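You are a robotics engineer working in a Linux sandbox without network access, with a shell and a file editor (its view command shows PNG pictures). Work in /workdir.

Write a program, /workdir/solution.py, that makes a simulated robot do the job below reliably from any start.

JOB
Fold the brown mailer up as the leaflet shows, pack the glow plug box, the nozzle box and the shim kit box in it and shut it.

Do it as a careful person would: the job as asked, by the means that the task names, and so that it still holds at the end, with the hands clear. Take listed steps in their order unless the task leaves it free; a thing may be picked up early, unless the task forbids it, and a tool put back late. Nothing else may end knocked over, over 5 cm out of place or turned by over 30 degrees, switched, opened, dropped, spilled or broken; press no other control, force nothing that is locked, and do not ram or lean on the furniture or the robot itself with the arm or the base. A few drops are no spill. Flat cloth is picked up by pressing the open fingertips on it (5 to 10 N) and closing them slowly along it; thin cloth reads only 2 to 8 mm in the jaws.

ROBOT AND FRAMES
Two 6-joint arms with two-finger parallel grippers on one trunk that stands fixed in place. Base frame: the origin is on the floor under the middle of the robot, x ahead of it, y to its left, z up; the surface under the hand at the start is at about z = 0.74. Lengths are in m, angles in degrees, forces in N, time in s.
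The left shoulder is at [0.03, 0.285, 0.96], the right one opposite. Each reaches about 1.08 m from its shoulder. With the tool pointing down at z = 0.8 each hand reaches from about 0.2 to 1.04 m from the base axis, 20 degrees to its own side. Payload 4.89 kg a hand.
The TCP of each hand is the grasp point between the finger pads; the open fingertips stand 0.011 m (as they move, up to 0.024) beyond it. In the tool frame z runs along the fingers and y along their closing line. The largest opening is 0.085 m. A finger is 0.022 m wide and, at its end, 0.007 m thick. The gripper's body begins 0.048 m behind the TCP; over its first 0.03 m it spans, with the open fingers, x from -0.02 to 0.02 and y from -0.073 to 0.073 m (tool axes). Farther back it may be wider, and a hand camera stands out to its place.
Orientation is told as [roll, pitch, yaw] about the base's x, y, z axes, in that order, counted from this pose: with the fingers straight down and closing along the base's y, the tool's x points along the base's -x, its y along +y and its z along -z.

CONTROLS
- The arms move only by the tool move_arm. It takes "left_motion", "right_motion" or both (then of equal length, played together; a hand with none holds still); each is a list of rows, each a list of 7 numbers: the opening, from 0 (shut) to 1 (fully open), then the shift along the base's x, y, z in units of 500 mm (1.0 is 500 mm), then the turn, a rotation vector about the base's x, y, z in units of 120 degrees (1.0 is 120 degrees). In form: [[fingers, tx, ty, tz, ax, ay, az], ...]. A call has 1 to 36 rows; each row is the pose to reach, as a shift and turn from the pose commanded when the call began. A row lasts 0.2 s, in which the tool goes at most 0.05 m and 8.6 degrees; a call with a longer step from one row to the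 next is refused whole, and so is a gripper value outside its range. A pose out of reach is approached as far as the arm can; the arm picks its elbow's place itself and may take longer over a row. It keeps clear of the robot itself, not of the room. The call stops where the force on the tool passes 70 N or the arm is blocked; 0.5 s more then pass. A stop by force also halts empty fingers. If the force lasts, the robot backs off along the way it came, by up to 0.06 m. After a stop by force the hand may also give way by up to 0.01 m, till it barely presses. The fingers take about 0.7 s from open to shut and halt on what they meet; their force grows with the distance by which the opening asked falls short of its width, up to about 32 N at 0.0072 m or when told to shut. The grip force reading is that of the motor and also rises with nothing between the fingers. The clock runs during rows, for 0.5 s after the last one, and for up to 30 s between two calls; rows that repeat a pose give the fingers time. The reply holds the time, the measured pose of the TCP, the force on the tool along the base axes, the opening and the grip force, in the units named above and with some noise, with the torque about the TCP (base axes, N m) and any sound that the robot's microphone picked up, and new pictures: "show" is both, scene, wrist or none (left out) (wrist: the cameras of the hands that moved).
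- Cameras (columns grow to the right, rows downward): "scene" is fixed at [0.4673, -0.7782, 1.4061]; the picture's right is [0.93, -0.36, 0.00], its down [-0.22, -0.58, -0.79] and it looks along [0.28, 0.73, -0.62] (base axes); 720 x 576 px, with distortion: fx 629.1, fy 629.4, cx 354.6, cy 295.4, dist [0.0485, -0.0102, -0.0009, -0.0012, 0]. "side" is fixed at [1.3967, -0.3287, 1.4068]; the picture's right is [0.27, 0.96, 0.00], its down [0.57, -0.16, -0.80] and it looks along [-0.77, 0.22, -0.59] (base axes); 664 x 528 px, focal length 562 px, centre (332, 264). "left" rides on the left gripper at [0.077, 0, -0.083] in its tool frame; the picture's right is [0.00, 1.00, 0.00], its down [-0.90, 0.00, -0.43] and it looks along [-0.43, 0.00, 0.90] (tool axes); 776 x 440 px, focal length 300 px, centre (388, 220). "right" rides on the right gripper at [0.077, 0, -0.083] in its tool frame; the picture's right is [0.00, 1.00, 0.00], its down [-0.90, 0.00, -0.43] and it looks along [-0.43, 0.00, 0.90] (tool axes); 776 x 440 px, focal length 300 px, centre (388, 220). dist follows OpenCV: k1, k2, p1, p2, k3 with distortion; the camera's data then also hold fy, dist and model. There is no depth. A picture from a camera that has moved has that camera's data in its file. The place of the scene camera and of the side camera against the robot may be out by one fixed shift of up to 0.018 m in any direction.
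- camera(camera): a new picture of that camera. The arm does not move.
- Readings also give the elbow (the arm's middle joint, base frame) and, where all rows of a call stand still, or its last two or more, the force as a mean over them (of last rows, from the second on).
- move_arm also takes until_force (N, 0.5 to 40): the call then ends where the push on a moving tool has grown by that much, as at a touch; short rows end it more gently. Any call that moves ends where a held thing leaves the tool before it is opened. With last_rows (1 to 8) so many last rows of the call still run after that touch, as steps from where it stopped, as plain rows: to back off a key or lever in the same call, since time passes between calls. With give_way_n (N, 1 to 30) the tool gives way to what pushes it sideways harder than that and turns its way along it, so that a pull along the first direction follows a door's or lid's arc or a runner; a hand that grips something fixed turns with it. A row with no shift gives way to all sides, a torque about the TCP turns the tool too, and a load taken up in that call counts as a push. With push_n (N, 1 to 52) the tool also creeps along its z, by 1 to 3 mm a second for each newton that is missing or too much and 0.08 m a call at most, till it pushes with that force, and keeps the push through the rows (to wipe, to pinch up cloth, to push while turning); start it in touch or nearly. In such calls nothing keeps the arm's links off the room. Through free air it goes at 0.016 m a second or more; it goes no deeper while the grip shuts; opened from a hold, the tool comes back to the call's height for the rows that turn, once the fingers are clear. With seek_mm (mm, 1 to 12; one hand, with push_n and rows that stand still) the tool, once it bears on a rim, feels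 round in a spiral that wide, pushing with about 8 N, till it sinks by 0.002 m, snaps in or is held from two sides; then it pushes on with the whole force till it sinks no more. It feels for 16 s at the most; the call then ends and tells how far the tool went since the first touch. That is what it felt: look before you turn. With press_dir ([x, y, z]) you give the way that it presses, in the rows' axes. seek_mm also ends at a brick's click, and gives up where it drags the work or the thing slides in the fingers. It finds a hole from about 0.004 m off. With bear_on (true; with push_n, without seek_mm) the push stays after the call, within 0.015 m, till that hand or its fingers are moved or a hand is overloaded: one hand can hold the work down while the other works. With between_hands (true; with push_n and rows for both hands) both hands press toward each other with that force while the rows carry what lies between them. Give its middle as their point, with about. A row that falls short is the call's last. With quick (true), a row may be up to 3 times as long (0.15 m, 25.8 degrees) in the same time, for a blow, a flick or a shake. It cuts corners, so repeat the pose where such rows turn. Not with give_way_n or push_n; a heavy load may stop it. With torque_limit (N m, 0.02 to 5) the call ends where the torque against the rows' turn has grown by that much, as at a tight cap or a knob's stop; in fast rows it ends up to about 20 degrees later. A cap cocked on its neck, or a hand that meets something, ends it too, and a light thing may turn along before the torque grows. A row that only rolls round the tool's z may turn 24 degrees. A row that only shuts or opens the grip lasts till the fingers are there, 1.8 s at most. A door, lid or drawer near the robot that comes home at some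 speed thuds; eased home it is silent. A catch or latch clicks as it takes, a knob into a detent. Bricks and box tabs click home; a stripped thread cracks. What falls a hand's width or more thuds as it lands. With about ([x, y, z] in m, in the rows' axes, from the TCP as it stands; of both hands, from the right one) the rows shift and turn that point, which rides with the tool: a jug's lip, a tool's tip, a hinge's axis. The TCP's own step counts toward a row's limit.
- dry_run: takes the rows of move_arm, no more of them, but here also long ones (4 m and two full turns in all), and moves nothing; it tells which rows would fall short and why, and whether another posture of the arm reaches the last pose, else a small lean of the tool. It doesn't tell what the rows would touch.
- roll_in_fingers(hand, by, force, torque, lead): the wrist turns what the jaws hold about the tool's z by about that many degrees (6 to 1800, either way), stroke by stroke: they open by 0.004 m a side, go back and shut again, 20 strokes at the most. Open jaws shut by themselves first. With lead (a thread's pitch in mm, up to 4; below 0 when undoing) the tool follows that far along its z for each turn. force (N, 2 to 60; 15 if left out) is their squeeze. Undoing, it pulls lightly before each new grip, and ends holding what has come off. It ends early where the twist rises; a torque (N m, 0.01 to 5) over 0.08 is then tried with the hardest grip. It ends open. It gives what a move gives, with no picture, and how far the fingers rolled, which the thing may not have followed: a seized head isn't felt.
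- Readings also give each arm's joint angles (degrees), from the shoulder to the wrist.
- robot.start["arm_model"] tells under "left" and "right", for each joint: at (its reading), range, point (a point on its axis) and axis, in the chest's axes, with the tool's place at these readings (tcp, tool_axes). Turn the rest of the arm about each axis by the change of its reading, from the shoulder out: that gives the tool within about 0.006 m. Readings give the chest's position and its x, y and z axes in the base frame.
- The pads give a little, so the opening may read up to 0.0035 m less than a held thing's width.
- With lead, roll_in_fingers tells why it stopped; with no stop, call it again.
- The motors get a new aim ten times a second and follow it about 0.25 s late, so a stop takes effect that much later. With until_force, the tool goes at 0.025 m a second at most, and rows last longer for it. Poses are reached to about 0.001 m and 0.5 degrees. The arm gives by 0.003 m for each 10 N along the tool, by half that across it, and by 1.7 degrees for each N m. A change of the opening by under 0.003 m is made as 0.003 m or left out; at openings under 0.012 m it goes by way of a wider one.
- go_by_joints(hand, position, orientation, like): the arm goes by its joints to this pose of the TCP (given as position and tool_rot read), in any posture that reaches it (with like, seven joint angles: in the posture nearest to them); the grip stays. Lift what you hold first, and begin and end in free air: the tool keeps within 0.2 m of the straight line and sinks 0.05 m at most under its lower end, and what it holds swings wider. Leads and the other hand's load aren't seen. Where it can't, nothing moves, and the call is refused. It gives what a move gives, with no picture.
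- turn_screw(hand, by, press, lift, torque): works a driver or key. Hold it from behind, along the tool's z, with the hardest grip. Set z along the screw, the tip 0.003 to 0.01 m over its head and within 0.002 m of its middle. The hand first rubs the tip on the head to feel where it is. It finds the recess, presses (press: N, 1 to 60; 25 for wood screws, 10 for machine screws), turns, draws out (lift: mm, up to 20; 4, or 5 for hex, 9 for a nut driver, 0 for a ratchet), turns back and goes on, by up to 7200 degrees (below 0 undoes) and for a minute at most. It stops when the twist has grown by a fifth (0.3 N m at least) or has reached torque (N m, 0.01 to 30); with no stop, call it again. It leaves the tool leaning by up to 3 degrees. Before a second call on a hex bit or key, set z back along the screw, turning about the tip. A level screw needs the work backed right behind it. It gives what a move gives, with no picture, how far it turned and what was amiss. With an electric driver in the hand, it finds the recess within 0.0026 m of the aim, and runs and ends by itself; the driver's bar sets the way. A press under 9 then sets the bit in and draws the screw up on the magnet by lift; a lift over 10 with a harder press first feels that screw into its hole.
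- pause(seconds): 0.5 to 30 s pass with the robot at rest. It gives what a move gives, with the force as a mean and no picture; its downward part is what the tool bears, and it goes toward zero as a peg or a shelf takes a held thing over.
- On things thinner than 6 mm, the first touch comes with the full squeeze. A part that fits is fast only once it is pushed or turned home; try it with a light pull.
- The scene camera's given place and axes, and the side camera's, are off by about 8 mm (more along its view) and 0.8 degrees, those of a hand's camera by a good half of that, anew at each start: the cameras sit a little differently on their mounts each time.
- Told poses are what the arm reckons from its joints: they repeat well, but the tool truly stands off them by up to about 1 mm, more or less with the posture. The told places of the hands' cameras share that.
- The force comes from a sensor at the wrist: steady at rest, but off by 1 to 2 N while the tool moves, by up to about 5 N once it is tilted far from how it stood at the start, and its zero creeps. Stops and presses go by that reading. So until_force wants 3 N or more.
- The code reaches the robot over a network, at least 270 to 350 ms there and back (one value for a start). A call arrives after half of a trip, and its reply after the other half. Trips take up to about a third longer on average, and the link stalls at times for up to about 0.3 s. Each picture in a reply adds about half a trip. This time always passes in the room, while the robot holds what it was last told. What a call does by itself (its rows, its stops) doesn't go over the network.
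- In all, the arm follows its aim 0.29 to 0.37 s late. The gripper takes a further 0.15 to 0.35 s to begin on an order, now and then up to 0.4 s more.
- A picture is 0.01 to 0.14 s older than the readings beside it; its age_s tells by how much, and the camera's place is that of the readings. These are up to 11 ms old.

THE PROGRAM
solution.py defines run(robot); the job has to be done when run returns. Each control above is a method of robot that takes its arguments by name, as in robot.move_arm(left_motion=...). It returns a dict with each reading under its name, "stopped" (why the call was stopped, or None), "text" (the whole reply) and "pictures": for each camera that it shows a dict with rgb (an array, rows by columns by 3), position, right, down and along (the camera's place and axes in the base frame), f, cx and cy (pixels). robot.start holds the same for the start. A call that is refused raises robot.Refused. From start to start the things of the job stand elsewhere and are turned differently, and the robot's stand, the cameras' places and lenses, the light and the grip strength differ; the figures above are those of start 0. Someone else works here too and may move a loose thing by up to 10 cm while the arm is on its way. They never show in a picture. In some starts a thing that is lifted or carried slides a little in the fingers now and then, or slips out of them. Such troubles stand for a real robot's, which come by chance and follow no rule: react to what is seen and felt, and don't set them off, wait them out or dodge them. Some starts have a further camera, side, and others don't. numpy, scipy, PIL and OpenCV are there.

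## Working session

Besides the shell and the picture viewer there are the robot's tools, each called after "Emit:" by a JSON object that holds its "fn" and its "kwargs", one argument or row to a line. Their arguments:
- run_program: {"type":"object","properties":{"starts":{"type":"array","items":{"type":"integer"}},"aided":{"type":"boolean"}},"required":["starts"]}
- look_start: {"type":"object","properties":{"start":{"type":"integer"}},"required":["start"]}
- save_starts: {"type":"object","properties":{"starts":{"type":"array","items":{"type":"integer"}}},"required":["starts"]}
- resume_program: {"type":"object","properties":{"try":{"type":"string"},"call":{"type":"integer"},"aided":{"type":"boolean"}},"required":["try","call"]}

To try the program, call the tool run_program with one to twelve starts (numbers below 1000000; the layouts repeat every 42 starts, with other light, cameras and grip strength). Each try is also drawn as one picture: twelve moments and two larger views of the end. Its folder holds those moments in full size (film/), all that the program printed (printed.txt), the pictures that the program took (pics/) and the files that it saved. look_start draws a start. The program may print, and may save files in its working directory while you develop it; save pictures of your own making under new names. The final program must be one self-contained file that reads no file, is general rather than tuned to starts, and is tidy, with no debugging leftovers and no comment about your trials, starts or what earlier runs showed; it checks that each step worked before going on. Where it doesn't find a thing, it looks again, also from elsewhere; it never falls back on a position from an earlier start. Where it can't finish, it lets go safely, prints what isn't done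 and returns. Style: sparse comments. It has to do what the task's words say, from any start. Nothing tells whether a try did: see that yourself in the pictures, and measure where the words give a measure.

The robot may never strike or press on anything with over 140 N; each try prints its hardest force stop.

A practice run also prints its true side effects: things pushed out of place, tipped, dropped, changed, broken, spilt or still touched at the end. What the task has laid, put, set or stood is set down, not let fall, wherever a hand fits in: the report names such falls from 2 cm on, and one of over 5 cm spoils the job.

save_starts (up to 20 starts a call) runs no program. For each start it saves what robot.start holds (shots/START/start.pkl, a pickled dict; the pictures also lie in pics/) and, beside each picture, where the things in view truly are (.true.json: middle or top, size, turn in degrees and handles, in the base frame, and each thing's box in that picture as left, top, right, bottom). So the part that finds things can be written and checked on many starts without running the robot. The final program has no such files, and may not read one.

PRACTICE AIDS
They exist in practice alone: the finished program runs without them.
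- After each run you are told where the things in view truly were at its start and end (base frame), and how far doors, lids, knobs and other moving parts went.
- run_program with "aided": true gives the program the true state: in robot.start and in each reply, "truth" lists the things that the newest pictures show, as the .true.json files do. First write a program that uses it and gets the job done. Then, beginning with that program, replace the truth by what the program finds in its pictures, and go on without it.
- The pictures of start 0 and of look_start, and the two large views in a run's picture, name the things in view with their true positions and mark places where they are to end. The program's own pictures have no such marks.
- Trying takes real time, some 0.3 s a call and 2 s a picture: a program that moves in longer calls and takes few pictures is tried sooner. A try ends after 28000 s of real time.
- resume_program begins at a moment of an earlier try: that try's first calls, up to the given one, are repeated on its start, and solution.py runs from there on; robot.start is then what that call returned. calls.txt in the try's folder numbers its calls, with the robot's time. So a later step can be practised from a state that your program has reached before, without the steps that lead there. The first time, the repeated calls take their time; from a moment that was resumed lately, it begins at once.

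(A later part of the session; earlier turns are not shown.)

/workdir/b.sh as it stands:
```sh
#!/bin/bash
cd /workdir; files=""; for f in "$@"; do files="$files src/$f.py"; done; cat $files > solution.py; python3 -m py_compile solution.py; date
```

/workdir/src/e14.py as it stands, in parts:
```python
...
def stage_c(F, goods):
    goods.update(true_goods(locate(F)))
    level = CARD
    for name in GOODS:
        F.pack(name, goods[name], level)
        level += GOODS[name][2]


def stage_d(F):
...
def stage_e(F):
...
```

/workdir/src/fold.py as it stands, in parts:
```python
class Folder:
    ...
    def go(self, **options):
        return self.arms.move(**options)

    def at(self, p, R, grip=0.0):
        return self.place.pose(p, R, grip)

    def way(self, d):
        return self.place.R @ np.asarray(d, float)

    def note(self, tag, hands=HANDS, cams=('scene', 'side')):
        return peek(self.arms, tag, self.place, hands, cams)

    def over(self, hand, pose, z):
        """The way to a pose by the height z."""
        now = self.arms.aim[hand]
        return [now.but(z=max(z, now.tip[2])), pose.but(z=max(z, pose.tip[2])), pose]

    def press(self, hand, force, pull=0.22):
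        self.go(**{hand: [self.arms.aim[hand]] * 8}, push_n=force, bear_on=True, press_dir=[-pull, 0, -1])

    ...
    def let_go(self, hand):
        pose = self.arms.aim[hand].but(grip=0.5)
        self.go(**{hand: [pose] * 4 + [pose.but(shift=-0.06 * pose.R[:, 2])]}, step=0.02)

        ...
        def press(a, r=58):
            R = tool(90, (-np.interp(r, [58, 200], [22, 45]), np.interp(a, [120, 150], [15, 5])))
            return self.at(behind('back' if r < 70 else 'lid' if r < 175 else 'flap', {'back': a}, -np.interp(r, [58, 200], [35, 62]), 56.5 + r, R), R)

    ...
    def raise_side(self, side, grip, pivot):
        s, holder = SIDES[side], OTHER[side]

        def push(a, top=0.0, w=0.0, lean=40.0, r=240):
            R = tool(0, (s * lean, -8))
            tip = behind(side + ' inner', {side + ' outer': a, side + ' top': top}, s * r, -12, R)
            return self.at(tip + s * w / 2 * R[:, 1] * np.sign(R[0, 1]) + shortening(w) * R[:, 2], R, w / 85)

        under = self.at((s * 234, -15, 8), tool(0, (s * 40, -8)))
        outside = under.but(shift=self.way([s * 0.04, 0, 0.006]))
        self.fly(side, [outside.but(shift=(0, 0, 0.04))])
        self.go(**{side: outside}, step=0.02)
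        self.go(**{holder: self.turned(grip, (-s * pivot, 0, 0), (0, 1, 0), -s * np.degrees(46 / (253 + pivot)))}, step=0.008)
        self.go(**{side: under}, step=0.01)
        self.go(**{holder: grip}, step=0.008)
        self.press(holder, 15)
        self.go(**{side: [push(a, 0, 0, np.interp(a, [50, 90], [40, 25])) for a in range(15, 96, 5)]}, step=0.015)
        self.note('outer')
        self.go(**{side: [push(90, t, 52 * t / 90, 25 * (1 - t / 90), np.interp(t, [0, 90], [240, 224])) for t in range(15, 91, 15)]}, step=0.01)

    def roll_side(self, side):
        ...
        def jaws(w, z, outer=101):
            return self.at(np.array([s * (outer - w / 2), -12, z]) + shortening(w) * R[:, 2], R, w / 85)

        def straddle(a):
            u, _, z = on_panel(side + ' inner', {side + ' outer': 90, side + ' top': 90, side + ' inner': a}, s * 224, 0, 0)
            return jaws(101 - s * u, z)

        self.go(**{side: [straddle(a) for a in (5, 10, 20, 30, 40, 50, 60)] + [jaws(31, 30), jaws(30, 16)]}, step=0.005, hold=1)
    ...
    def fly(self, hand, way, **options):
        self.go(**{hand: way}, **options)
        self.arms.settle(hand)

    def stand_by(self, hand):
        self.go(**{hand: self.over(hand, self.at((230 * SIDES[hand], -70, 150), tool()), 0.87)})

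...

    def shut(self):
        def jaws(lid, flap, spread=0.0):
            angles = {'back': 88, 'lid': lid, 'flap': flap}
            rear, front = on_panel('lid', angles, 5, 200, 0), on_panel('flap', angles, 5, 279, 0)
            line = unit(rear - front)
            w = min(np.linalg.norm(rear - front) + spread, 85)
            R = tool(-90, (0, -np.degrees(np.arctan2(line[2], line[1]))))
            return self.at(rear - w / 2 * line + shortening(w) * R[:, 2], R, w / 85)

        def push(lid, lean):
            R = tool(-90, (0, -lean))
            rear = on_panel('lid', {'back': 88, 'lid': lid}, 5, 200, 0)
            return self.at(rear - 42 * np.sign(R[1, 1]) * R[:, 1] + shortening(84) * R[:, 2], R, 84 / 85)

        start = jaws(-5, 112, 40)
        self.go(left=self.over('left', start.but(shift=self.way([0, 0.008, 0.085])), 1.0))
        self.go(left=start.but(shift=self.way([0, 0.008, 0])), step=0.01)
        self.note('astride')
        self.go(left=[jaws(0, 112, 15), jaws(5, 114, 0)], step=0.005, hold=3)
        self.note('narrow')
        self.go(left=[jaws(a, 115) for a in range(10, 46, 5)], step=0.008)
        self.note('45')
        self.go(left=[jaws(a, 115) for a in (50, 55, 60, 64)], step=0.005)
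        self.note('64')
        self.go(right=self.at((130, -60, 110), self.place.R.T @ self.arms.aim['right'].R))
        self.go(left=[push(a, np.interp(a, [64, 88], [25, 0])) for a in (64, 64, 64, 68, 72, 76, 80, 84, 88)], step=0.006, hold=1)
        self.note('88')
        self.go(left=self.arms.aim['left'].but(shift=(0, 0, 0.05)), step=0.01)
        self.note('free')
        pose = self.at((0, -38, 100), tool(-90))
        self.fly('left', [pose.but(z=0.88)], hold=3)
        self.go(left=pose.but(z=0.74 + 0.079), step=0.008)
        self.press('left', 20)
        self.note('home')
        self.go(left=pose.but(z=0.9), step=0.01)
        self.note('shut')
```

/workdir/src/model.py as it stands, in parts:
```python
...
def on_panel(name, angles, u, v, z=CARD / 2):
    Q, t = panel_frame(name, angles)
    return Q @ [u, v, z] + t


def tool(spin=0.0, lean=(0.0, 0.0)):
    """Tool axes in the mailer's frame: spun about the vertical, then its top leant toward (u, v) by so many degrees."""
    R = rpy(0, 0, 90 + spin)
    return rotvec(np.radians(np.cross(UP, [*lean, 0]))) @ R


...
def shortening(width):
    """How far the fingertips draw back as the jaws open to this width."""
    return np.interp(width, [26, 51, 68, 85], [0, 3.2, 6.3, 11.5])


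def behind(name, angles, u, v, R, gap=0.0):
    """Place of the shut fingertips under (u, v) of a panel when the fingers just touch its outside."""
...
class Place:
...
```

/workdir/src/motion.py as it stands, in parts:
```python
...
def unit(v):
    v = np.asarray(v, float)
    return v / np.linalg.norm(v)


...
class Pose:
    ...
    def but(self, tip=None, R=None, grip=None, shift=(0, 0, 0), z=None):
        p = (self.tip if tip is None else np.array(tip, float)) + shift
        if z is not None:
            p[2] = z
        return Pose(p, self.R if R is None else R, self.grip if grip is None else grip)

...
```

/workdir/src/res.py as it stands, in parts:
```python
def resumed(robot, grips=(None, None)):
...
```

View /workdir/pics/a.png

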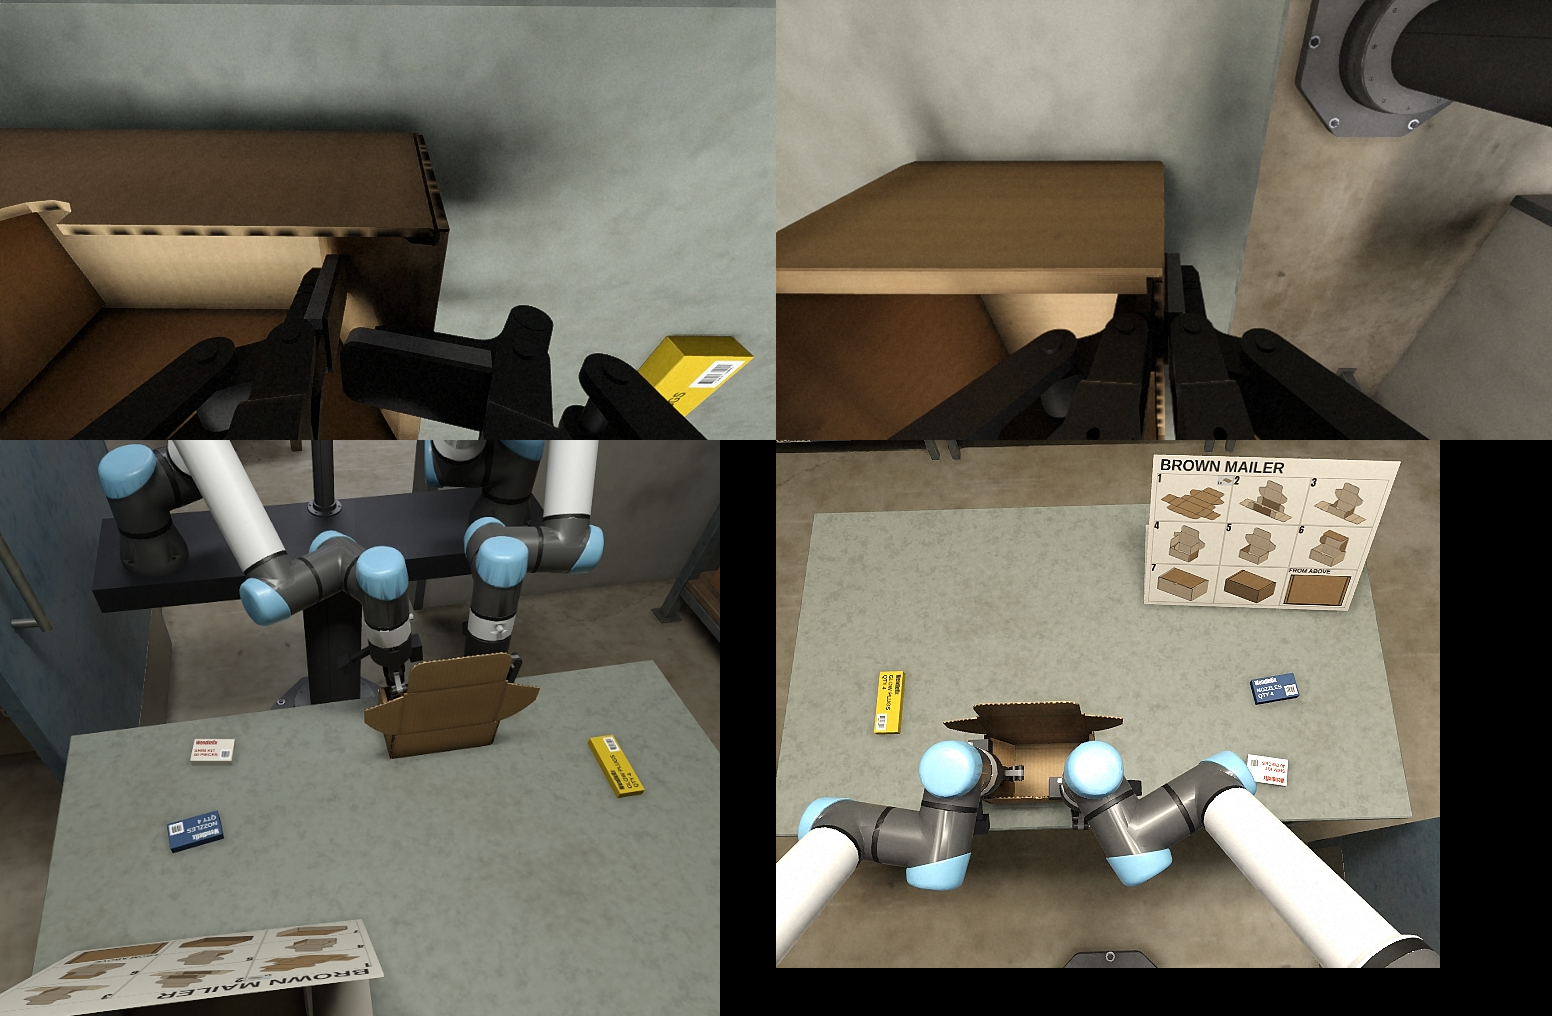

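```bash
cd /workdir
python3 - <<'E'
s=open('src/fold.py').read()
s=s.replace("push(90, t, 52 * t / 90, 25","push(90, t, 64 * t / 90, 25")
s=s.replace("            return jaws(101 - s * u, z)\n","            outer = np.interp(a, [15, 40], [110, 101])\n            return jaws(outer - s * u, z, outer)\n")
open('src/fold.py','w').write(s)
E
cat > src/r2.py <<'E'


def run(robot):
    F = Folder(resumed(robot, (0, 0)), Place(0.624, 0.108, -90.1))
    A = F.arms
    side, s = 'left', -1

    def push(a, top=0.0, w=0.0, lean=40.0, r=240):
        R = tool(0, (s * lean, -8))
        tip = behind(side + ' inner', {side + ' outer': a, side + ' top': top}, s * r, -12, R)
        return F.at(tip + s * w / 2 * R[:, 1] * np.sign(R[0, 1]) + shortening(w) * R[:, 2], R, w / 85)

    F.go(**{side: [push(90, t, 64 * t / 90, 25 * (1 - t / 90), np.interp(t, [0, 90], [240, 224])) for t in range(15, 91, 15)]}, step=0.01)
    F.note('top')
    F.roll_side('left')
    F.let_go('right')
    F.stand_by('right')
    F.stand_by('left')
    goods = {}
    stage_c(F, goods)
    stage_d(F)
    stage_e(F)
E
./b.sh motion model plan dbg fold res e14 r2
```

```text
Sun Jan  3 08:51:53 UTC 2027
```

Emit:
{"fn": "resume_program", "kwargs": {
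  "try": "027_start2",
  "call": 171,
  "aided": true
}}

```text
start 2: the program ran to its end; ended at 627 s after 141 calls; force stops 2, the hardest at 79 N; side effects: pk mailer lid is still touched; pk mailer flap is still touched; picture: runs/029_start2/film.png
truly, at the start (base frame, m): brown mailer middle [0.675, -0.012, 0.741], turned -89.0 degrees; glow plug box middle [0.867, 0.306, 0.748], turned -140.0 degrees; brown mailer inside top [0.679, -0.012, 0.743], turned -89.0 degrees; nozzle box middle [0.775, -0.348, 0.748], turned -82.0 degrees; shim kit box middle [0.614, -0.314, 0.748], turned 80.0 degrees; brown mailer left front ear middle [0.581, 0.106, 0.741], turned to -0.0 degrees (shut 90.0, open 0.0); brown mailer left inner wall middle [0.67, 0.202, 0.741], turned to 0.0 degrees (shut 90.0, open 0.0); brown mailer left wall top middle [0.671, 0.163, 0.741], turned to 0.0 degrees (shut 90.0, open 0.0); brown mailer left outer wall middle [0.672, 0.123, 0.741], turned to -0.0 degrees (shut 90.0, open 0.0); brown mailer right inner wall middle [0.68, -0.226, 0.741], turned to 0.0 degrees (shut 90.0, open 0.0); brown mailer right wall top middle [0.679, -0.187, 0.741], turned to 0.0 degrees (shut 90.0, open 0.0); brown mailer front wall middle [0.582, -0.014, 0.741], turned to -0.0 degrees (shut 90.0, open 0.0); brown mailer right outer wall middle [0.678, -0.147, 0.741], turned to -0.0 degrees (shut 90.0, open 0.0); brown mailer left back ear middle [0.764, 0.11, 0.741], turned to 0.0 degrees (shut 90.0, open 0.0); brown mailer right front ear middle [0.586, -0.134, 0.741], turned to -0.0 degrees (shut 90.0, open 0.0); brown mailer right back ear middle [0.769, -0.13, 0.741], turned to 0.0 degrees (shut 90.0, open 0.0)
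truly, at the end (base frame, m): brown mailer middle [0.581, 0.116, 0.774], turned -90.0 degrees; glow plug box middle [0.558, 0.117, 0.81], turned 89.0 degrees; brown mailer inside top [0.584, 0.115, 0.777], turned -90.0 degrees; nozzle box middle [0.579, 0.116, 0.784], turned 0.0 degrees; shim kit box middle [0.575, 0.116, 0.8], turned -1.0 degrees; brown mailer lid middle [0.609, 0.116, 0.919], turned to -21.7 degrees (shut 90.0, open 0.0); brown mailer tuck flap middle [0.582, 0.116, 0.956], turned to 122.8 degrees (shut 90.0, open 0.0); brown mailer right lid wing middle [0.581, 0.03, 0.919], turned to 92.1 degrees (shut 90.0, open 0.0); brown mailer left lid wing middle [0.582, 0.202, 0.919], turned to 92.3 degrees (shut 90.0, open 0.0); brown mailer back wall middle [0.62, 0.115, 0.83], turned to 87.3 degrees (shut 90.0, open 0.0); brown mailer right wall top middle [0.552, 0.021, 0.841], turned to 93.3 degrees (shut 90.0, open 0.0); brown mailer left wall top middle [0.553, 0.211, 0.84], turned to 92.3 degrees (shut 90.0, open 0.0); brown mailer right back ear middle [0.597, 0.02, 0.82], turned to 89.5 degrees (shut 90.0, open 0.0); brown mailer right inner wall middle [0.566, 0.024, 0.808], turned to 86.2 degrees (shut 90.0, open 0.0); brown mailer left back ear middle [0.598, 0.211, 0.82], turned to 89.5 degrees (shut 90.0, open 0.0); brown mailer right outer wall middle [0.566, 0.017, 0.808], turned to 89.6 degrees (shut 90.0, open 0.0)
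truly, parts that move: brown mailer left front ear turns from 90 (shut) to 0 (open) degrees: -0 at the start, -59.6 to 160.6 on the way, 89.5 at the end; brown mailer left inner wall turns from 90 (shut) to 0 (open) degrees: 0 at the start, 0 to 107.7 on the way, 86.9 at the end; brown mailer left wall top turns from 90 (shut) to 0 (open) degrees: 0 at the start, 0 to 99.4 on the way, 92.3 at the end; brown mailer left outer wall turns from 90 (shut) to 0 (open) degrees: -0 at the start, -0 to 90.3 on the way, 89.6 at the end; brown mailer right inner wall turns from 90 (shut) to 0 (open) degrees: 0 at the start, 0 to 109.8 on the way, 86.2 at the end; brown mailer right wall top turns from 90 (shut) to 0 (open) degrees: 0 at the start, -0.7 to 94.1 on the way, 93.3 at the end; brown mailer front wall turns from 90 (shut) to 0 (open) degrees: -0 at the start, -0 to 155.6 on the way, 90 at the end; brown mailer right outer wall turns from 90 (shut) to 0 (open) degrees: -0 at the start, -0 to 90.3 on the way, 89.6 at the end
```

```bash
cd /workdir && cut -c1-260 runs/029_start2/log.txt; ls runs/029_start2/pics | tail -40 | tr '\n' ' '
```

```text
top t=366 L[-77.2 -11.5  71.5] F[-0.2  0.3  1.4] w64.0 R[ 64.1 -56.4  36.6] F[ 1.8 -1.2 17.4] w2.9
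     || F=90 Lfe=89 Lbe=89 Lout=86 Ltop=82 Lin=12 Rfe=90 Rout=90 Rtop=94 Rin=86 | M [0.625, 0.108, 0.742] -90 t0
   EVENT t=371 L[612.  192.7 769.4] F[ 0.9 -0.8  2.2] w32.0 STOP:row 16 (left hand): the held thing left the tool; the comma
open t=379 L[-95.4 -18.3  92.4] F[-0.8 -0.1 -0.4] w29.4 R[ 63.9 -56.5  36.5] F[ 1.9 -0.9 16.3] w2.9
     || F=90 Lfe=90 Lbe=90 Lout=90 Ltop=78 Lin=101 Rfe=90 Rout=90 Rtop=94 Rin=86 | M [0.625, 0.108, 0.742] -90 t0
   EVENT t=386 L[623.7 201.9 814.6] F[ 2.9  0.2 27.9] w0.0 heard: click, click
seated t=386 L[-93.9  -0.5  74.6] F[-0.2  2.9 27.9] w0.0 R[ 63.9 -56.8  36.1] F[-1.2  1.1 15.7] w2.9 heard: click, click
     || F=90 Lfe=90 Lbe=90 Lout=90 Ltop=93 Lin=87 Rfe=90 Rout=90 Rtop=94 Rin=86 | M [0.625, 0.108, 0.741] -90 t0
locate t=397 L[-230.8  -70.2  150.7] F[-0.3  0.4 -0.4] w0.0 R[229.4 -69.8 148.6] F[-0.5 -0.1 -0.4] w0.0
     || Lfe=90 Lout=90 Ltop=93 Lin=87 Rfe=90 Rbe=90 Rout=90 Rtop=94 Rin=86 Rwing=1 | M [0.624, 0.108, 0.741] -90 t0
   place [624. 108. 740.] -90.29619648610941
   settle right [-0.2  0.4 -1.3]
nozzle box grip 15 t=407 R[456.1 153.7   2.8] F[-0.3 -0.7 -0.4] w47.7
     || 
down t=418 R[0.4 4.4 5.7] F[-0.2 -0.  -0.3] w47.7
     || 
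packed t=423 R[231.4 -40.1 115.7] F[-0.4 -0.   0.1] w57.3
     || Lfe=90 Lout=90 Ltop=93 Lin=87 Rfe=90 Rbe=90 Rout=90 Rtop=94 Rin=86 Rwing=1 | M [0.624, 0.108, 0.741] -90 t0
{'glow plug box': ([0.77, 0.409, 0.748], 180.0, 0), 'nozzle box': ([0.627, 0.107, 0.751], 0.0, 0), 'shim kit box': ([0.614, -0.314, 0.748], 80.0, 0)}
shim kit box grip 14 t=432 R[422.5  -7.5   2.3] F[ 0.2 -0.1  0.4] w49.3
     || 
down t=442 R[ 0.8  4.1 22.2] F[-0.1 -0.8 -0.1] w49.3
     || 
packed t=448 R[230.9 -39.8 115.7] F[-1.1 -0.3 -0.3] w58.9
     || Lfe=90 Lout=90 Ltop=93 Lin=87 Rfe=90 Rbe=90 Rout=90 Rtop=94 Rin=86 Rwing=1 | M [0.624, 0.108, 0.741] -90 t0
{'glow plug box': ([0.77, 0.409, 0.748], 180.0, 0), 'nozzle box': ([0.627, 0.107, 0.751], 0.0, 0), 'shim kit box': ([0.629, 0.107, 0.768], 0.0, 0)}
   settle left [0.2 0.5 1.1]
   settle left [-1.1 -0.2  0.1]
glow plug box grip 15 t=459 L[-302.6  145.     2.3] F[-0.1  0.2  0.1] w45.4
     || 
down t=469 L[-0.1 -9.4 38.2] F[-0.6 -0.8  0.3] w45.4
     || 
packed t=475 L[-229.5  -39.2  114.9] F[ 0.4  0.5 -0.4] w55.0
     || Lfe=90 Lbe=90 Lout=90 Ltop=93 Lin=87 Rfe=90 Rout=90 Rtop=94 Rin=86 Rwing=1 | M [0.624, 0.108, 0.741] -90 t0
{'glow plug box': ([0.615, 0.108, 0.784], 89.0, 0), 'nozzle box': ([0.627, 0.107, 0.751], 0.0, 0), 'shim kit box': ([0.629, 0.107, 0.768], 0.0, 0)}
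locate t=475 L[-229.5  -39.2  114.9] F[ 0.4  0.5 -0.4] w55.0 R[230.4 -40.1 115.6] F[-0.4 -0.3 -0.4] w58.9
     || Lfe=90 Lbe=90 Lout=90 Ltop=93 Lin=87 Rfe=90 Rout=90 Rtop=94 Rin=86 Rwing=1 | M [0.624, 0.108, 0.741] -90 t0
   place [624. 108. 740.] -90.29619648610941
   settle left [-0.7  1.4  0.3]
   settle left [ 1.3 -0.7  0.3]
left wing bent t=504 L[-44.   41.6 125.6] F[ 0.2  0.  -1.8] w0.0
     || F=90 lid=-3 flap=1 Lbe=90 Ltop=92 Lwing=167 Rfe=90 Rbe=90 Rout=90 Rtop=94 Rin=86 | M [0.625, 0.108, 0.741] -90 t0
left wing t=509 L[-181.7   21.9  166.4] F[ 0.7  1.7 -1.3] w0.0
     || F=90 B=89 lid=-2 Lfe=90 Lwing=92 Rfe=90 Rbe=90 Rout=90 Rtop=94 Rin=86 Rwing=1 | M [0.625, 0.108, 0.741] -90 t0
right wing bent t=539 R[ 44.2  41.3 126.6] F[ 0.4 -0.7  0.4] w0.0
     || F=90 lid=-3 flap=1 Lfe=90 Lbe=90 Lout=90 Ltop=92 Lin=87 Rbe=90 Rtop=94 Rwing=167 | M [0.624, 0.108, 0.741] -90 t0
right wing t=544 R[182.5  22.2 167. ] F[-0.5  0.8  0.2] w0.0
     || F=90 B=89 lid=-1 Lfe=90 Lbe=90 Lout=90 Ltop=92 Lin=87 Lwing=92 Rfe=90 Rwing=92 | M [0.624, 0.108, 0.741] -90 t0
locate t=554 L[-230.5  -69.7  150.9] F[ 0.2  0.1 -0.8] w0.0 R[229.6 -70.  149.9] F[-0.6 -0.5 -0.3] w0.0
     || Lfe=90 Lout=90 Ltop=92 Lin=87 Lwing=92 Rfe=90 Rbe=90 Rout=90 Rtop=94 Rin=86 Rwing=92 | M [0.624, 0.108, 0.741] -90 t0
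   place [624. 108. 740.] -90.14616143461427
   settle right [-0.9  0.5  0.8]
flap pinched t=571 L[ -0.1  64.2 223. ] F[-0.5 -0.2  0.2] w2.9 R[ 93.  -47.4  76.2] F[-1.2  2.2 22. ] w0.0
     || F=90 B=89 lid=-2 Lwing=92 Rfe=90 Rbe=90 Rout=90 Rtop=94 Rin=86 Rwing=92 | M [0.624, 0.108, 0.742] -90 t0
flap bent t=577 L[ -0.1  64.1 182.3] F[ 0.6 -2.   0.8] w2.9 R[ 93.1 -47.4  76.3] F[-0.9  2.7 21.8] w0.0
     || F=90 B=85 lid=-16 flap=102 Lwing=92 Rfe=90 Rbe=90 Rout=90 Rtop=94 Rin=86 Rwing=92 | M [0.625, 0.108, 0.741] -90 t0
flap t=582 L[ -0.1  25.3 243.8] F[-1.1  1.8 -0.6] w51.2 R[ 93.1 -47.4  76.2] F[-0.5  3.1 21.6] w0.0
     || F=90 B=89 lid=-4 flap=52 Lwing=92 Rfe=90 Rbe=90 Rout=90 Rtop=94 Rin=86 Rwing=92 | M [0.625, 0.108, 0.742] -90 t0
astride t=589 L[  4.7  37.  164.7] F[ 0.7 -2.1  1.2] w85.1 R[ 92.9 -47.4  76.2] F[ 0.1  1.8 22.1] w0.0
     || F=90 B=88 lid=-8 flap=76 Lwing=92 Rfe=90 Rbe=90 Rout=90 Rtop=94 Rin=86 Rwing=92 | M [0.625, 0.108, 0.741] -90 t0
narrow t=592 L[  3.9  39.4 155. ] F[-1.   7.5 -0.4] w70.7 R[ 93.1 -48.9  76.3] F[ 1.5 -2.3 23.4] w0.0
     || F=90 B=91 lid=-17 flap=101 Lwing=92 Rfe=90 Rbe=90 Rout=90 Rtop=94 Rin=86 Rwing=92 | M [0.622, 0.108, 0.742] -89 t1
45 t=597 L[  3.1  -4.  128.5] F[-1.5 11.   9.6] w67.5 R[ 92.8 -49.   76.2] F[ 0.7 -2.  22.6] w0.0
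     || F=90 lid=20 flap=106 Ltop=92 Lwing=92 Rfe=90 Rbe=90 Rout=90 Rtop=94 Rin=86 Rwing=92 | M [0.621, 0.109, 0.741] -89 t0
64 t=600 L[  3.5 -18.4 107.2] F[-5.   2.6 16.5] w67.2 R[ 92.8 -49.1  76.2] F[ 0.5 -1.9 22.3] w0.0
     || F=90 lid=39 flap=107 Ltop=92 Lwing=92 Rfe=90 Rbe=90 Rout=90 Rtop=94 Rin=86 Rwing=92 | M [0.621, 0.109, 0.741] -89 t0
   EVENT t=607 L[573.6 105.9 844.6] F[ 1.8 -0.1  2.7] w82.6 STOP:row 13 (left hand): the force on the tool passed its limit  stops so far: 1, the hardest at 79 N
88 t=607 L[  2.2 -50.4 104.6] F[0.1 1.8 2.7] w82.6 R[130.2 -60.1 111.6] F[-0.7  0.6  1.2] w0.0 STOP:row 13 (left hand): the force on the tool passed its limit  stops so far: 1, the hardest at 79 N
     || F=90 B=91 lid=30 flap=75 Ltop=92 Lwing=92 Rfe=90 Rout=90 Rtop=94 Rin=86 Rwing=92 | M [0.589, 0.114, 0.741] -90 t0
free t=610 L[  2.2 -50.  151.8] F[-0.5  0.5 -1.3] w84.5 R[130.4 -60.1 110.7] F[0.1 0.4 0.4] w0.0 stops so far: 1, the hardest at 79 N
     || F=90 lid=24 flap=62 Ltop=92 Lwing=92 Rfe=90 Rbe=90 Rout=90 Rtop=94 Rin=86 Rwing=92 | M [0.586, 0.114, 0.741] -90 t0
   settle left [ 5.  -1.2 11.1]
   settle left [-0.1 -0.9  1.9]
   EVENT t=618 L[599.1 109.1 845.3] F[-0.7  2.4  8.2] w69.4 STOP:row 8 (left hand): the force on the tool passed its limit a stops so far: 2, the hardest at 79 N
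home t=620 L[ -0.7 -24.8 104.9] F[-1.8 -1.1 20.1] w70.4 R[130.5 -60.5 111. ] F[0.1 0.2 0.2] w0.0 stops so far: 2, the hardest at 79 N
     || B=88 lid=15 flap=117 Ltop=92 Lwing=92 Rfe=90 Rbe=90 Rout=90 Rtop=93 Rin=86 Rwing=92 | M [0.576, 0.116, 0.742] -90 t0
shut t=623 L[ -1.  -38.9 159.8] F[-0.4 -0.  -4.6] w70.1 R[130.4 -60.1 110.7] F[0.2 0.2 0.2] w0.0 stops so far: 2, the hardest at 79 N
     || B=87 lid=-22 flap=123 Ltop=92 Lwing=92 Rfe=90 Rbe=90 Rout=90 Rtop=93 Rin=86 Rwing=92 | M [0.581, 0.116, 0.774] -90 t23
end t=626 L[ -0.9 -38.9 159.7] F[-0.5  0.2 -4.6] w70.1 R[230.3 -70.1 150.9] F[-0.5 -0.6 -0.5] w0.0 stops so far: 2, the hardest at 79 N
     || B=87 lid=-22 flap=123 Lbe=90 Ltop=92 Lwing=92 Rbe=90 Rout=90 Rtop=93 Rin=86 Rwing=92 | M [0.581, 0.116, 0.774] -90 t23
320_scene.json 320_scene.png 321_side.json 321_side.png 324_scene.json 324_scene.png 325_side.json 325_side.png 327_scene.json 327_scene.png 328_side.json 328_side.png 330_scene.json 330_scene.png 331_side.json 331_side.png 333_scene.json 333_scene.png 334_side.json 334_side.png 337_scene.json 337_scene.png 338_side.json 338_side.png 340_scene.json 340_scene.png 341_side.json 341_side.png 347_scene.json 347_scene.png 348_side.json 348_side.png 350_scene.json 350_scene.png 351_side.json 351_side.png 353_scene.json 353_scene.png 354_side.json 354_side.png 
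```

View /workdir/runs/029_start2/film.png

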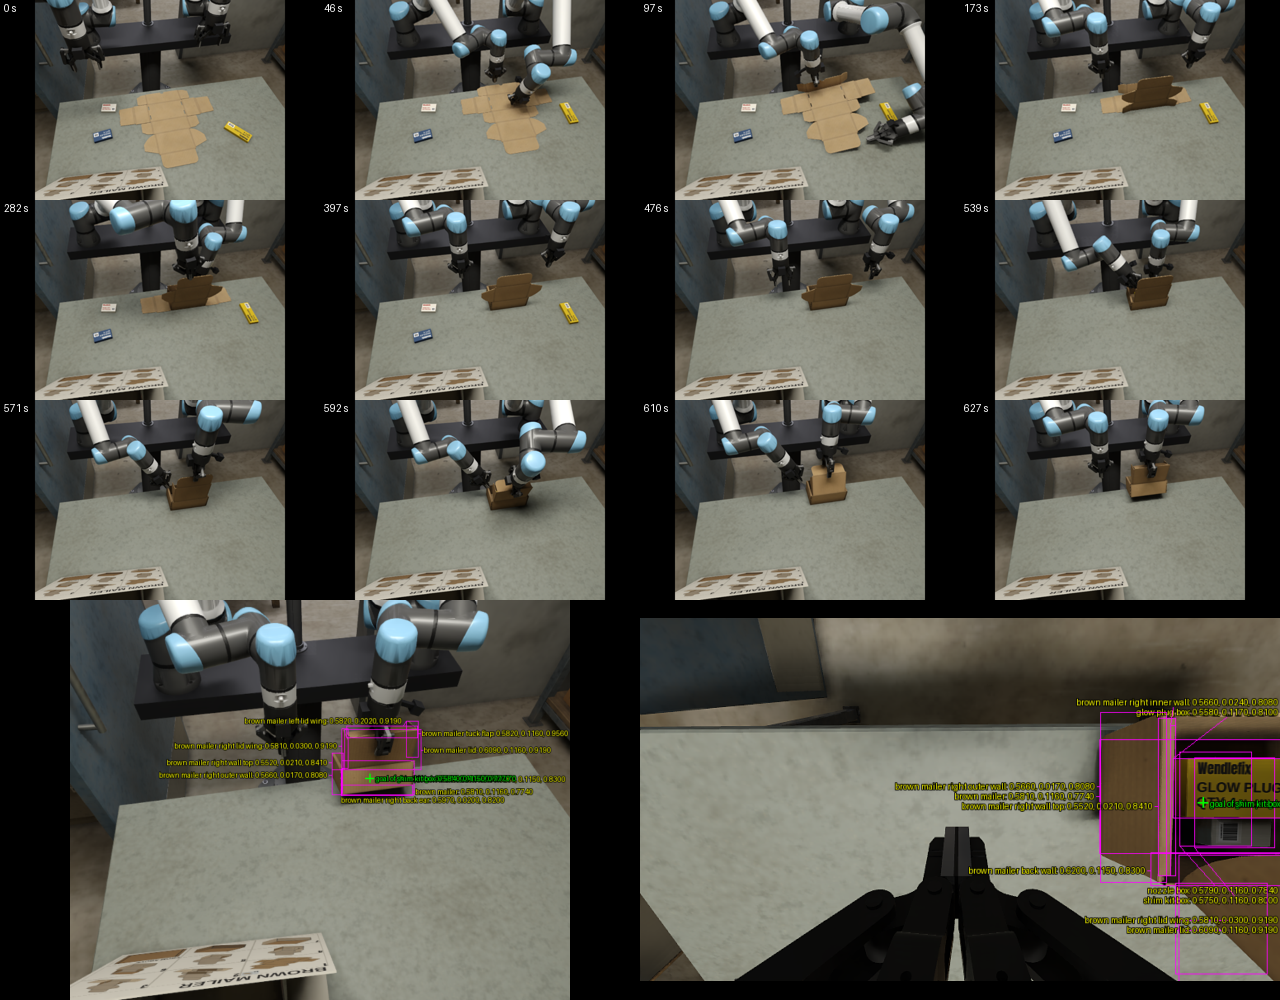

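```bash
cd /workdir && cat > m.py <<'E'
import sys
from PIL import Image
# m.py run crop(x0,y0,x1,y1 or -) scale cols names...
run=sys.argv[1]; crop=None if sys.argv[2]=='-' else tuple(map(int,sys.argv[2].split(','))); sc=float(sys.argv[3]); cols=int(sys.argv[4])
import glob
d=glob.glob('runs/%s*'%run)[0]
ims=[]
for n in sys.argv[5:]:
    im=Image.open('%s/pics/%s.png'%(d,n))
    if crop: im=im.crop(crop)
    ims.append(im.resize((int(im.width*sc),int(im.height*sc)),Image.LANCZOS))
w=max(i.width for i in ims);h=max(i.height for i in ims)
o=Image.new('RGB',(w*cols,h*((len(ims)+cols-1)//cols)))
for k,i in enumerate(ims): o.paste(i,(k%cols*w,k//cols*h))
o.save('pics/a.png')
E
python3 m.py 029 330,120,570,360 2 3 324_scene 327_scene 330_scene 333_scene 337_scene 340_scene; tail -48 runs/029_start2/calls.txt | tr '\n' ';'
```

```text
265 554.7 s camera;266 556.5 s move_arm;267 557.9 s move_arm;268 559.8 s move_arm;269 562.2 s move_arm;270 566.6 s move_arm;271 570.7 s move_arm;272 571.0 s camera;273 571.4 s camera;274 577.1 s move_arm;275 577.4 s camera;276 577.8 s camera;277 581.9 s move_arm;278 582.2 s camera;279 582.6 s camera;280 586.3 s move_arm;281 589.0 s move_arm;282 589.3 s camera;283 589.7 s camera;284 592.0 s move_arm;285 592.3 s camera;286 592.7 s camera;287 597.0 s move_arm;288 597.3 s camera;289 597.7 s camera;290 600.4 s move_arm;291 600.7 s camera;292 601.1 s camera;293 602.7 s move_arm;294 606.7 s move_arm;295 607.0 s camera;296 607.4 s camera;297 609.5 s move_arm;298 609.8 s camera;299 610.2 s camera;300 612.3 s move_arm;301 613.6 s move_arm;302 614.9 s move_arm;303 617.5 s move_arm;304 620.0 s move_arm;305 620.3 s camera;306 620.8 s camera;307 623.4 s move_arm;308 623.7 s camera;309 624.1 s camera;310 626.4 s move_arm;311 626.7 s camera;312 627.1 s camera;
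```

View /workdir/pics/a.png

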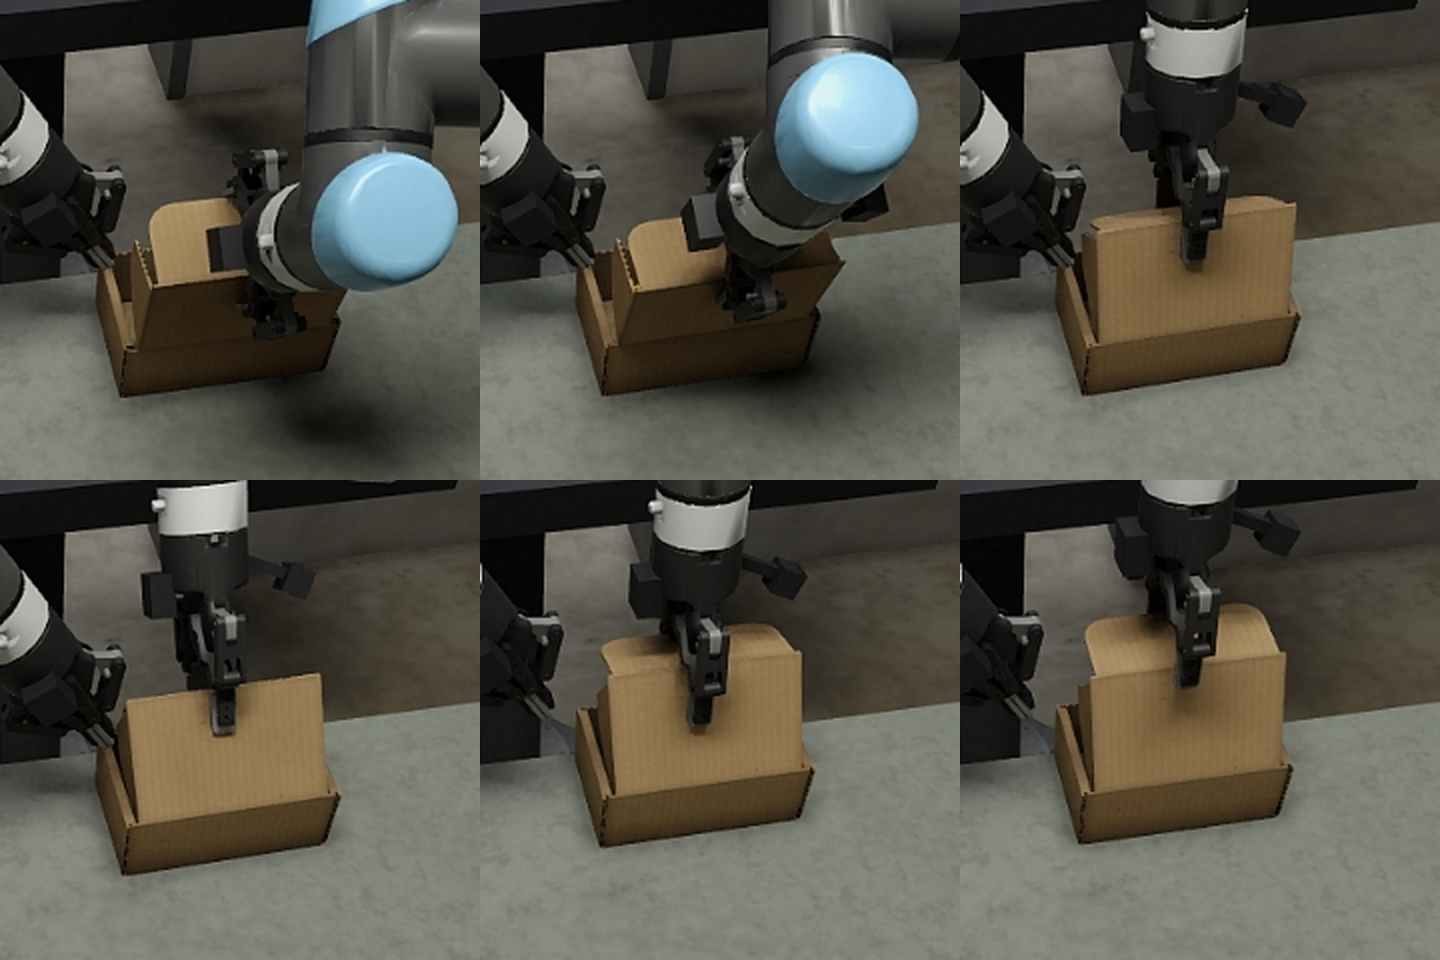

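```bash
cd /workdir
python3 - <<'E'
s=open('src/fold.py').read()
i=s.index('    def shut(self):')
s=s[:i]+'''    def shut(self):
        def between(rear, front):
            line, w = unit(rear - front), np.linalg.norm(rear - front)
            R = tool(-90, (0, -np.degrees(np.arctan2(line[2], line[1]))))
            return self.at((rear + front) / 2 + shortening(w) * R[:, 2], R, w / 85)

        def on_lid(lid, v):
            return on_panel('lid', {'back': 89, 'lid': lid}, 0, v, 0)

        def on_flap(lid, flap, v):
            return on_panel('flap', {'back': 89, 'lid': lid, 'flap': flap}, 0, v, 0)

        def jaws(lid, flap):
            return between(on_lid(lid, np.interp(flap, [55, 114], [222, 201])), on_flap(lid, flap, np.interp(flap, [55, 114], [280, 284])))

        def push(lid, w, lean):
            R = tool(-90, (0, -lean))
            return self.at(on_lid(lid, 201) - w / 2 * np.sign(R[1, 1]) * R[:, 1] + shortening(w) * R[:, 2], R, w / 85)

        start = between(on_lid(-11, 226), on_flap(-3, 36, 279))
        self.fly('left', self.over('left', start.but(shift=-0.04 * start.R[:, 2]), 1.0))
        self.go(left=start, step=0.01)
        self.note('astride')
        self.go(left=[jaws(0, 55)], step=0.005, hold=2)
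        self.note('narrow')
        self.go(left=[jaws(np.interp(f, [55, 114], [0, 25]), f) for f in (62, 70, 78, 86, 94, 102, 108, 114)], step=0.005, hold=2)
        self.note('25')
        self.go(left=[jaws(a, 114) for a in range(30, 51, 5)], step=0.008)
        self.note('50')
        self.go(left=[jaws(a, 114) for a in (54, 58, 62)], step=0.005)
        self.note('62')
        self.go(left=[push(62, w, 32) for w in (55, 65, 75, 84, 84)] + [push(a, 84, np.interp(a, [62, 88], [32, 0])) for a in (66, 70, 74)], step=0.01)
        self.note('74')
        self.go(right=self.arms.aim['right'].but(shift=self.way([0.03, -0.01, 0.035])))
        self.go(left=[push(a, 84, np.interp(a, [62, 88], [32, 0])) for a in (78, 82, 85, 88)], step=0.006, hold=1)
        self.note('88')
        self.press('left', 15)
        self.note('pressed')
        self.go(left=self.arms.aim['left'].but(shift=(0, 0, 0.07)), step=0.01)
        self.note('free')
        pose = self.at((0, -38, 100), tool(-90))
        self.fly('left', [pose.but(z=0.88)], hold=3)
        self.go(left=pose.but(z=0.74 + 0.079), step=0.008)
        self.press('left', 20)
        self.note('home')
        self.go(left=pose.but(z=0.9), step=0.01)
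        self.note('shut')
'''
open('src/fold.py','w').write(s)
E
cat > src/r2.py <<'E'


def run(robot):
    F = Folder(resumed(robot, (0.6, 0)), Place(0.6245, 0.108, -90.1))
    F.shut()
    F.stand_by('right')
    F.robot = robot
    robot.pause(seconds=5)
    F.note('end', cams=('scene', 'side', 'left'))
E
./b.sh motion model plan dbg fold res e14 r2; cat t4.py; sed -n 1,80p fake.py
```

```text
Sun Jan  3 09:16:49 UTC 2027
from chk import *
import fake, sys
g={}; exec(open('solution.py').read(),g)
rb=fake.Fake(int(sys.argv[1]) if len(sys.argv)>1 else 2)
g['true_frame']=lambda r,first=[1],tf=g['true_frame']: tf(r) if first and first.pop() else g['HOME']
marks=[]
op=g['peek']
g['peek']=lambda A,tag,*a,**k:(marks.append((rb.n,tag)),op(A,tag,*a,**k))[1]
g['Folder'].pry_front=(lambda f:lambda s:(f(s),True)[1])(g['Folder'].pry_front)
g['run'](rb)
print('time',rb.r['t'],'calls',rb.n)
pickle.dump((rb.trace,marks),open('trace.pkl','wb'))
M=g['HOME']
# arm-arm clearance, joint limits, door side along the whole trace (last row of each call and every 6th)
cur={}; last=None
from itertools import groupby
for n,rows in groupby(rb.trace,key=lambda t:t[0]):
    rows=list(rows); K=max(r[1] for r in rows)
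    for k in sorted({*range(5,K,6),K}):
        for r in rows:
            if r[1]==k:
                P=Pose(r[3]+TIP*r[4][:,2],r[4],r[5]); cur[r[2]]=(P,)+body(r[2],P,M)
        msg=''
        for h in {r[2] for r in rows}:
            P,B,q,e=cur[h]
            if e>1: msg+=f' {h} IK{e:.0f}'
            msg+=''.join(f' {h} LIM{j}:{a:.0f}' for j,a in zip(J,q) if not AM[h]['range'][j][0]+6<a<AM[h]['range'][j][1]-6)
            if h=='right' and B['_p'][3][1]<-0.46: msg+=' w1(%.2f,%.2f,%.2f)'%tuple(B['_p'][3])
            for nme,X in B.items():
                if nme not in('_p','pad','backing') and X[:,2].min()<8: msg+=f' {h} {nme}/table {X[:,2].min():.0f}'
        if len(cur)==2:
            L=np.vstack([X for nme,X in cur['left'][1].items() if nme!='_p'])[::2]; Rr=np.vstack([X for nme,X in cur['right'][1].items() if nme!='_p'])[::2]
            d=cKDTree(L).query(Rr,distance_upper_bound=30)[0].min()
            if d<22: msg+=f' arms {d:.0f}'
        if msg: print(n,k,'before',next((t for m,t in marks if m>=n),''),msg)
"""kinematic stand-in for the robot: catches code errors, records aims"""
import pickle, json, sys, numpy as np
from scipy.spatial.transform import Rotation as Rot
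D=np.diag([-1.,1,-1])
class Refused(Exception): pass
class Fake:
    Refused=Refused
    def __init__(s,n):
        s.start=pickle.load(open(f'/workdir/shots/{n}/start.pkl','rb')); s.T=json.load(open('/workdir/all_truth.json'))[str(n%42)]
        s.start['truth']=list(s.T.values()); s.r={k:v for k,v in s.start.items() if k!='pictures'}; s.r['stopped']=None; s.trace=[]; s.n=0
    def camera(s,camera): s.r['t']+=.45; return {'truth':list(s.T.values()),'pictures':{}}
    def move_arm(s,left_motion=None,right_motion=None,**o):
        r=dict(s.r); s.n+=1
        for h,m in (('left',left_motion),('right',right_motion)):
            if m is None: continue
            assert 1<=len(m)<=36
            m=np.array(m); p0=np.array(r[h+'_position']); R0=Rot.from_euler('xyz',r[h+'_tool_rot'],degrees=True)
            st=np.diff(np.vstack([np.zeros(3),m[:,1:4]*.5]),axis=0); assert np.linalg.norm(st,axis=1).max()<=.0501,st
            Rs=Rot.from_rotvec(np.vstack([np.zeros(3),m[:,4:]*120]),degrees=True); assert np.degrees((Rs[1:]*Rs[:-1].inv()).magnitude()).max()<=8.6
            for k in range(len(m)): s.trace.append((s.n,k,h,p0+m[k,1:4]*.5,(Rs[k+1]*R0).as_matrix()@D,m[k,0]))
            r[h+'_position']=list(p0+m[-1,1:4]*.5); r[h+'_tool_rot']=list((Rs[-1]*R0).as_euler('xyz',degrees=True)); r[h+'_width']=m[-1,0]*.085
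            n=len(m)
        r['t']=s.r['t']+n*.2+.9; r['text']=''; r['pictures']={}; s.r=r; return r
```

Emit:
{"fn": "resume_program", "kwargs": {
  "try": "029_start2",
  "call": 277,
  "aided": true
}}

```text
start 2: the program ran to its end; ended at 645 s after 45 calls; force stops 0; side effects: pk mailer flap is still touched; picture: runs/030_start2/film.png
truly, at the start (base frame, m): brown mailer middle [0.675, -0.012, 0.741], turned -89.0 degrees; glow plug box middle [0.867, 0.306, 0.748], turned -140.0 degrees; brown mailer inside top [0.679, -0.012, 0.743], turned -89.0 degrees; nozzle box middle [0.775, -0.348, 0.748], turned -82.0 degrees; shim kit box middle [0.614, -0.314, 0.748], turned 80.0 degrees; brown mailer left front ear middle [0.581, 0.106, 0.741], turned to -0.0 degrees (shut 90.0, open 0.0); brown mailer left inner wall middle [0.67, 0.202, 0.741], turned to 0.0 degrees (shut 90.0, open 0.0); brown mailer left wall top middle [0.671, 0.163, 0.741], turned to 0.0 degrees (shut 90.0, open 0.0); brown mailer left outer wall middle [0.672, 0.123, 0.741], turned to -0.0 degrees (shut 90.0, open 0.0); brown mailer right inner wall middle [0.68, -0.226, 0.741], turned to 0.0 degrees (shut 90.0, open 0.0); brown mailer right wall top middle [0.679, -0.187, 0.741], turned to 0.0 degrees (shut 90.0, open 0.0); brown mailer front wall middle [0.582, -0.014, 0.741], turned to -0.0 degrees (shut 90.0, open 0.0); brown mailer right outer wall middle [0.678, -0.147, 0.741], turned to -0.0 degrees (shut 90.0, open 0.0); brown mailer left back ear middle [0.764, 0.11, 0.741], turned to 0.0 degrees (shut 90.0, open 0.0); brown mailer right front ear middle [0.586, -0.134, 0.741], turned to -0.0 degrees (shut 90.0, open 0.0); brown mailer right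 back ear middle [0.769, -0.13, 0.741], turned to 0.0 degrees (shut 90.0, open 0.0)
truly, at the end (base frame, m): brown mailer middle [0.625, 0.107, 0.741], turned -90.0 degrees; glow plug box middle [0.62, 0.108, 0.784], turned 89.0 degrees; nozzle box middle [0.629, 0.107, 0.751], turned 0.0 degrees; shim kit box middle [0.632, 0.107, 0.768], turned 0.0 degrees; brown mailer tuck flap middle [0.661, 0.107, 0.94], turned to 65.2 degrees (shut 90.0, open 0.0); brown mailer lid middle [0.687, 0.107, 0.869], turned to -1.7 degrees (shut 90.0, open 0.0); brown mailer left lid wing middle [0.661, 0.192, 0.87], turned to 94.2 degrees (shut 90.0, open 0.0); brown mailer right lid wing middle [0.66, 0.021, 0.87], turned to 92.3 degrees (shut 90.0, open 0.0); brown mailer front wall middle [0.568, 0.108, 0.778], turned to 89.2 degrees (shut 90.0, open 0.0); brown mailer left wall top middle [0.626, 0.202, 0.814], turned to 92.4 degrees (shut 90.0, open 0.0); brown mailer right wall top middle [0.625, 0.012, 0.814], turned to 93.4 degrees (shut 90.0, open 0.0); brown mailer left front ear middle [0.594, 0.202, 0.777], turned to 89.5 degrees (shut 90.0, open 0.0); brown mailer right front ear middle [0.593, 0.012, 0.777], turned to 89.5 degrees (shut 90.0, open 0.0); brown mailer back wall middle [0.683, 0.107, 0.778], turned to 88.2 degrees (shut 90.0, open 0.0); brown mailer left inner wall middle [0.626, 0.199, 0.778], turned to 87.1 degrees (shut 90.0, open 0.0); brown mailer right inner wall middle [0.625, 0.016, 0.778], turned to 86.0 degrees (shut 90.0, open 0.0)
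truly, parts that move: brown mailer left front ear turns from 90 (shut) to 0 (open) degrees: -0 at the start, -0 to 89.9 on the way, 89.5 at the end; brown mailer left inner wall turns from 90 (shut) to 0 (open) degrees: 0 at the start, 0 to 107.7 on the way, 87.1 at the end; brown mailer left wall top turns from 90 (shut) to 0 (open) degrees: 0 at the start, 0 to 99.4 on the way, 92.4 at the end; brown mailer left outer wall turns from 90 (shut) to 0 (open) degrees: -0 at the start, -0 to 90.3 on the way, 89.6 at the end; brown mailer right inner wall turns from 90 (shut) to 0 (open) degrees: 0 at the start, 0 to 86 on the way, 86 at the end; brown mailer right wall top turns from 90 (shut) to 0 (open) degrees: 0 at the start, 0 to 93.7 on the way, 93.4 at the end; brown mailer front wall turns from 90 (shut) to 0 (open) degrees: -0 at the start, -0 to 90.1 on the way, 89.2 at the end; brown mailer right outer wall turns from 90 (shut) to 0 (open) degrees: -0 at the start, -0 to 89.7 on the way, 89.6 at the end
```

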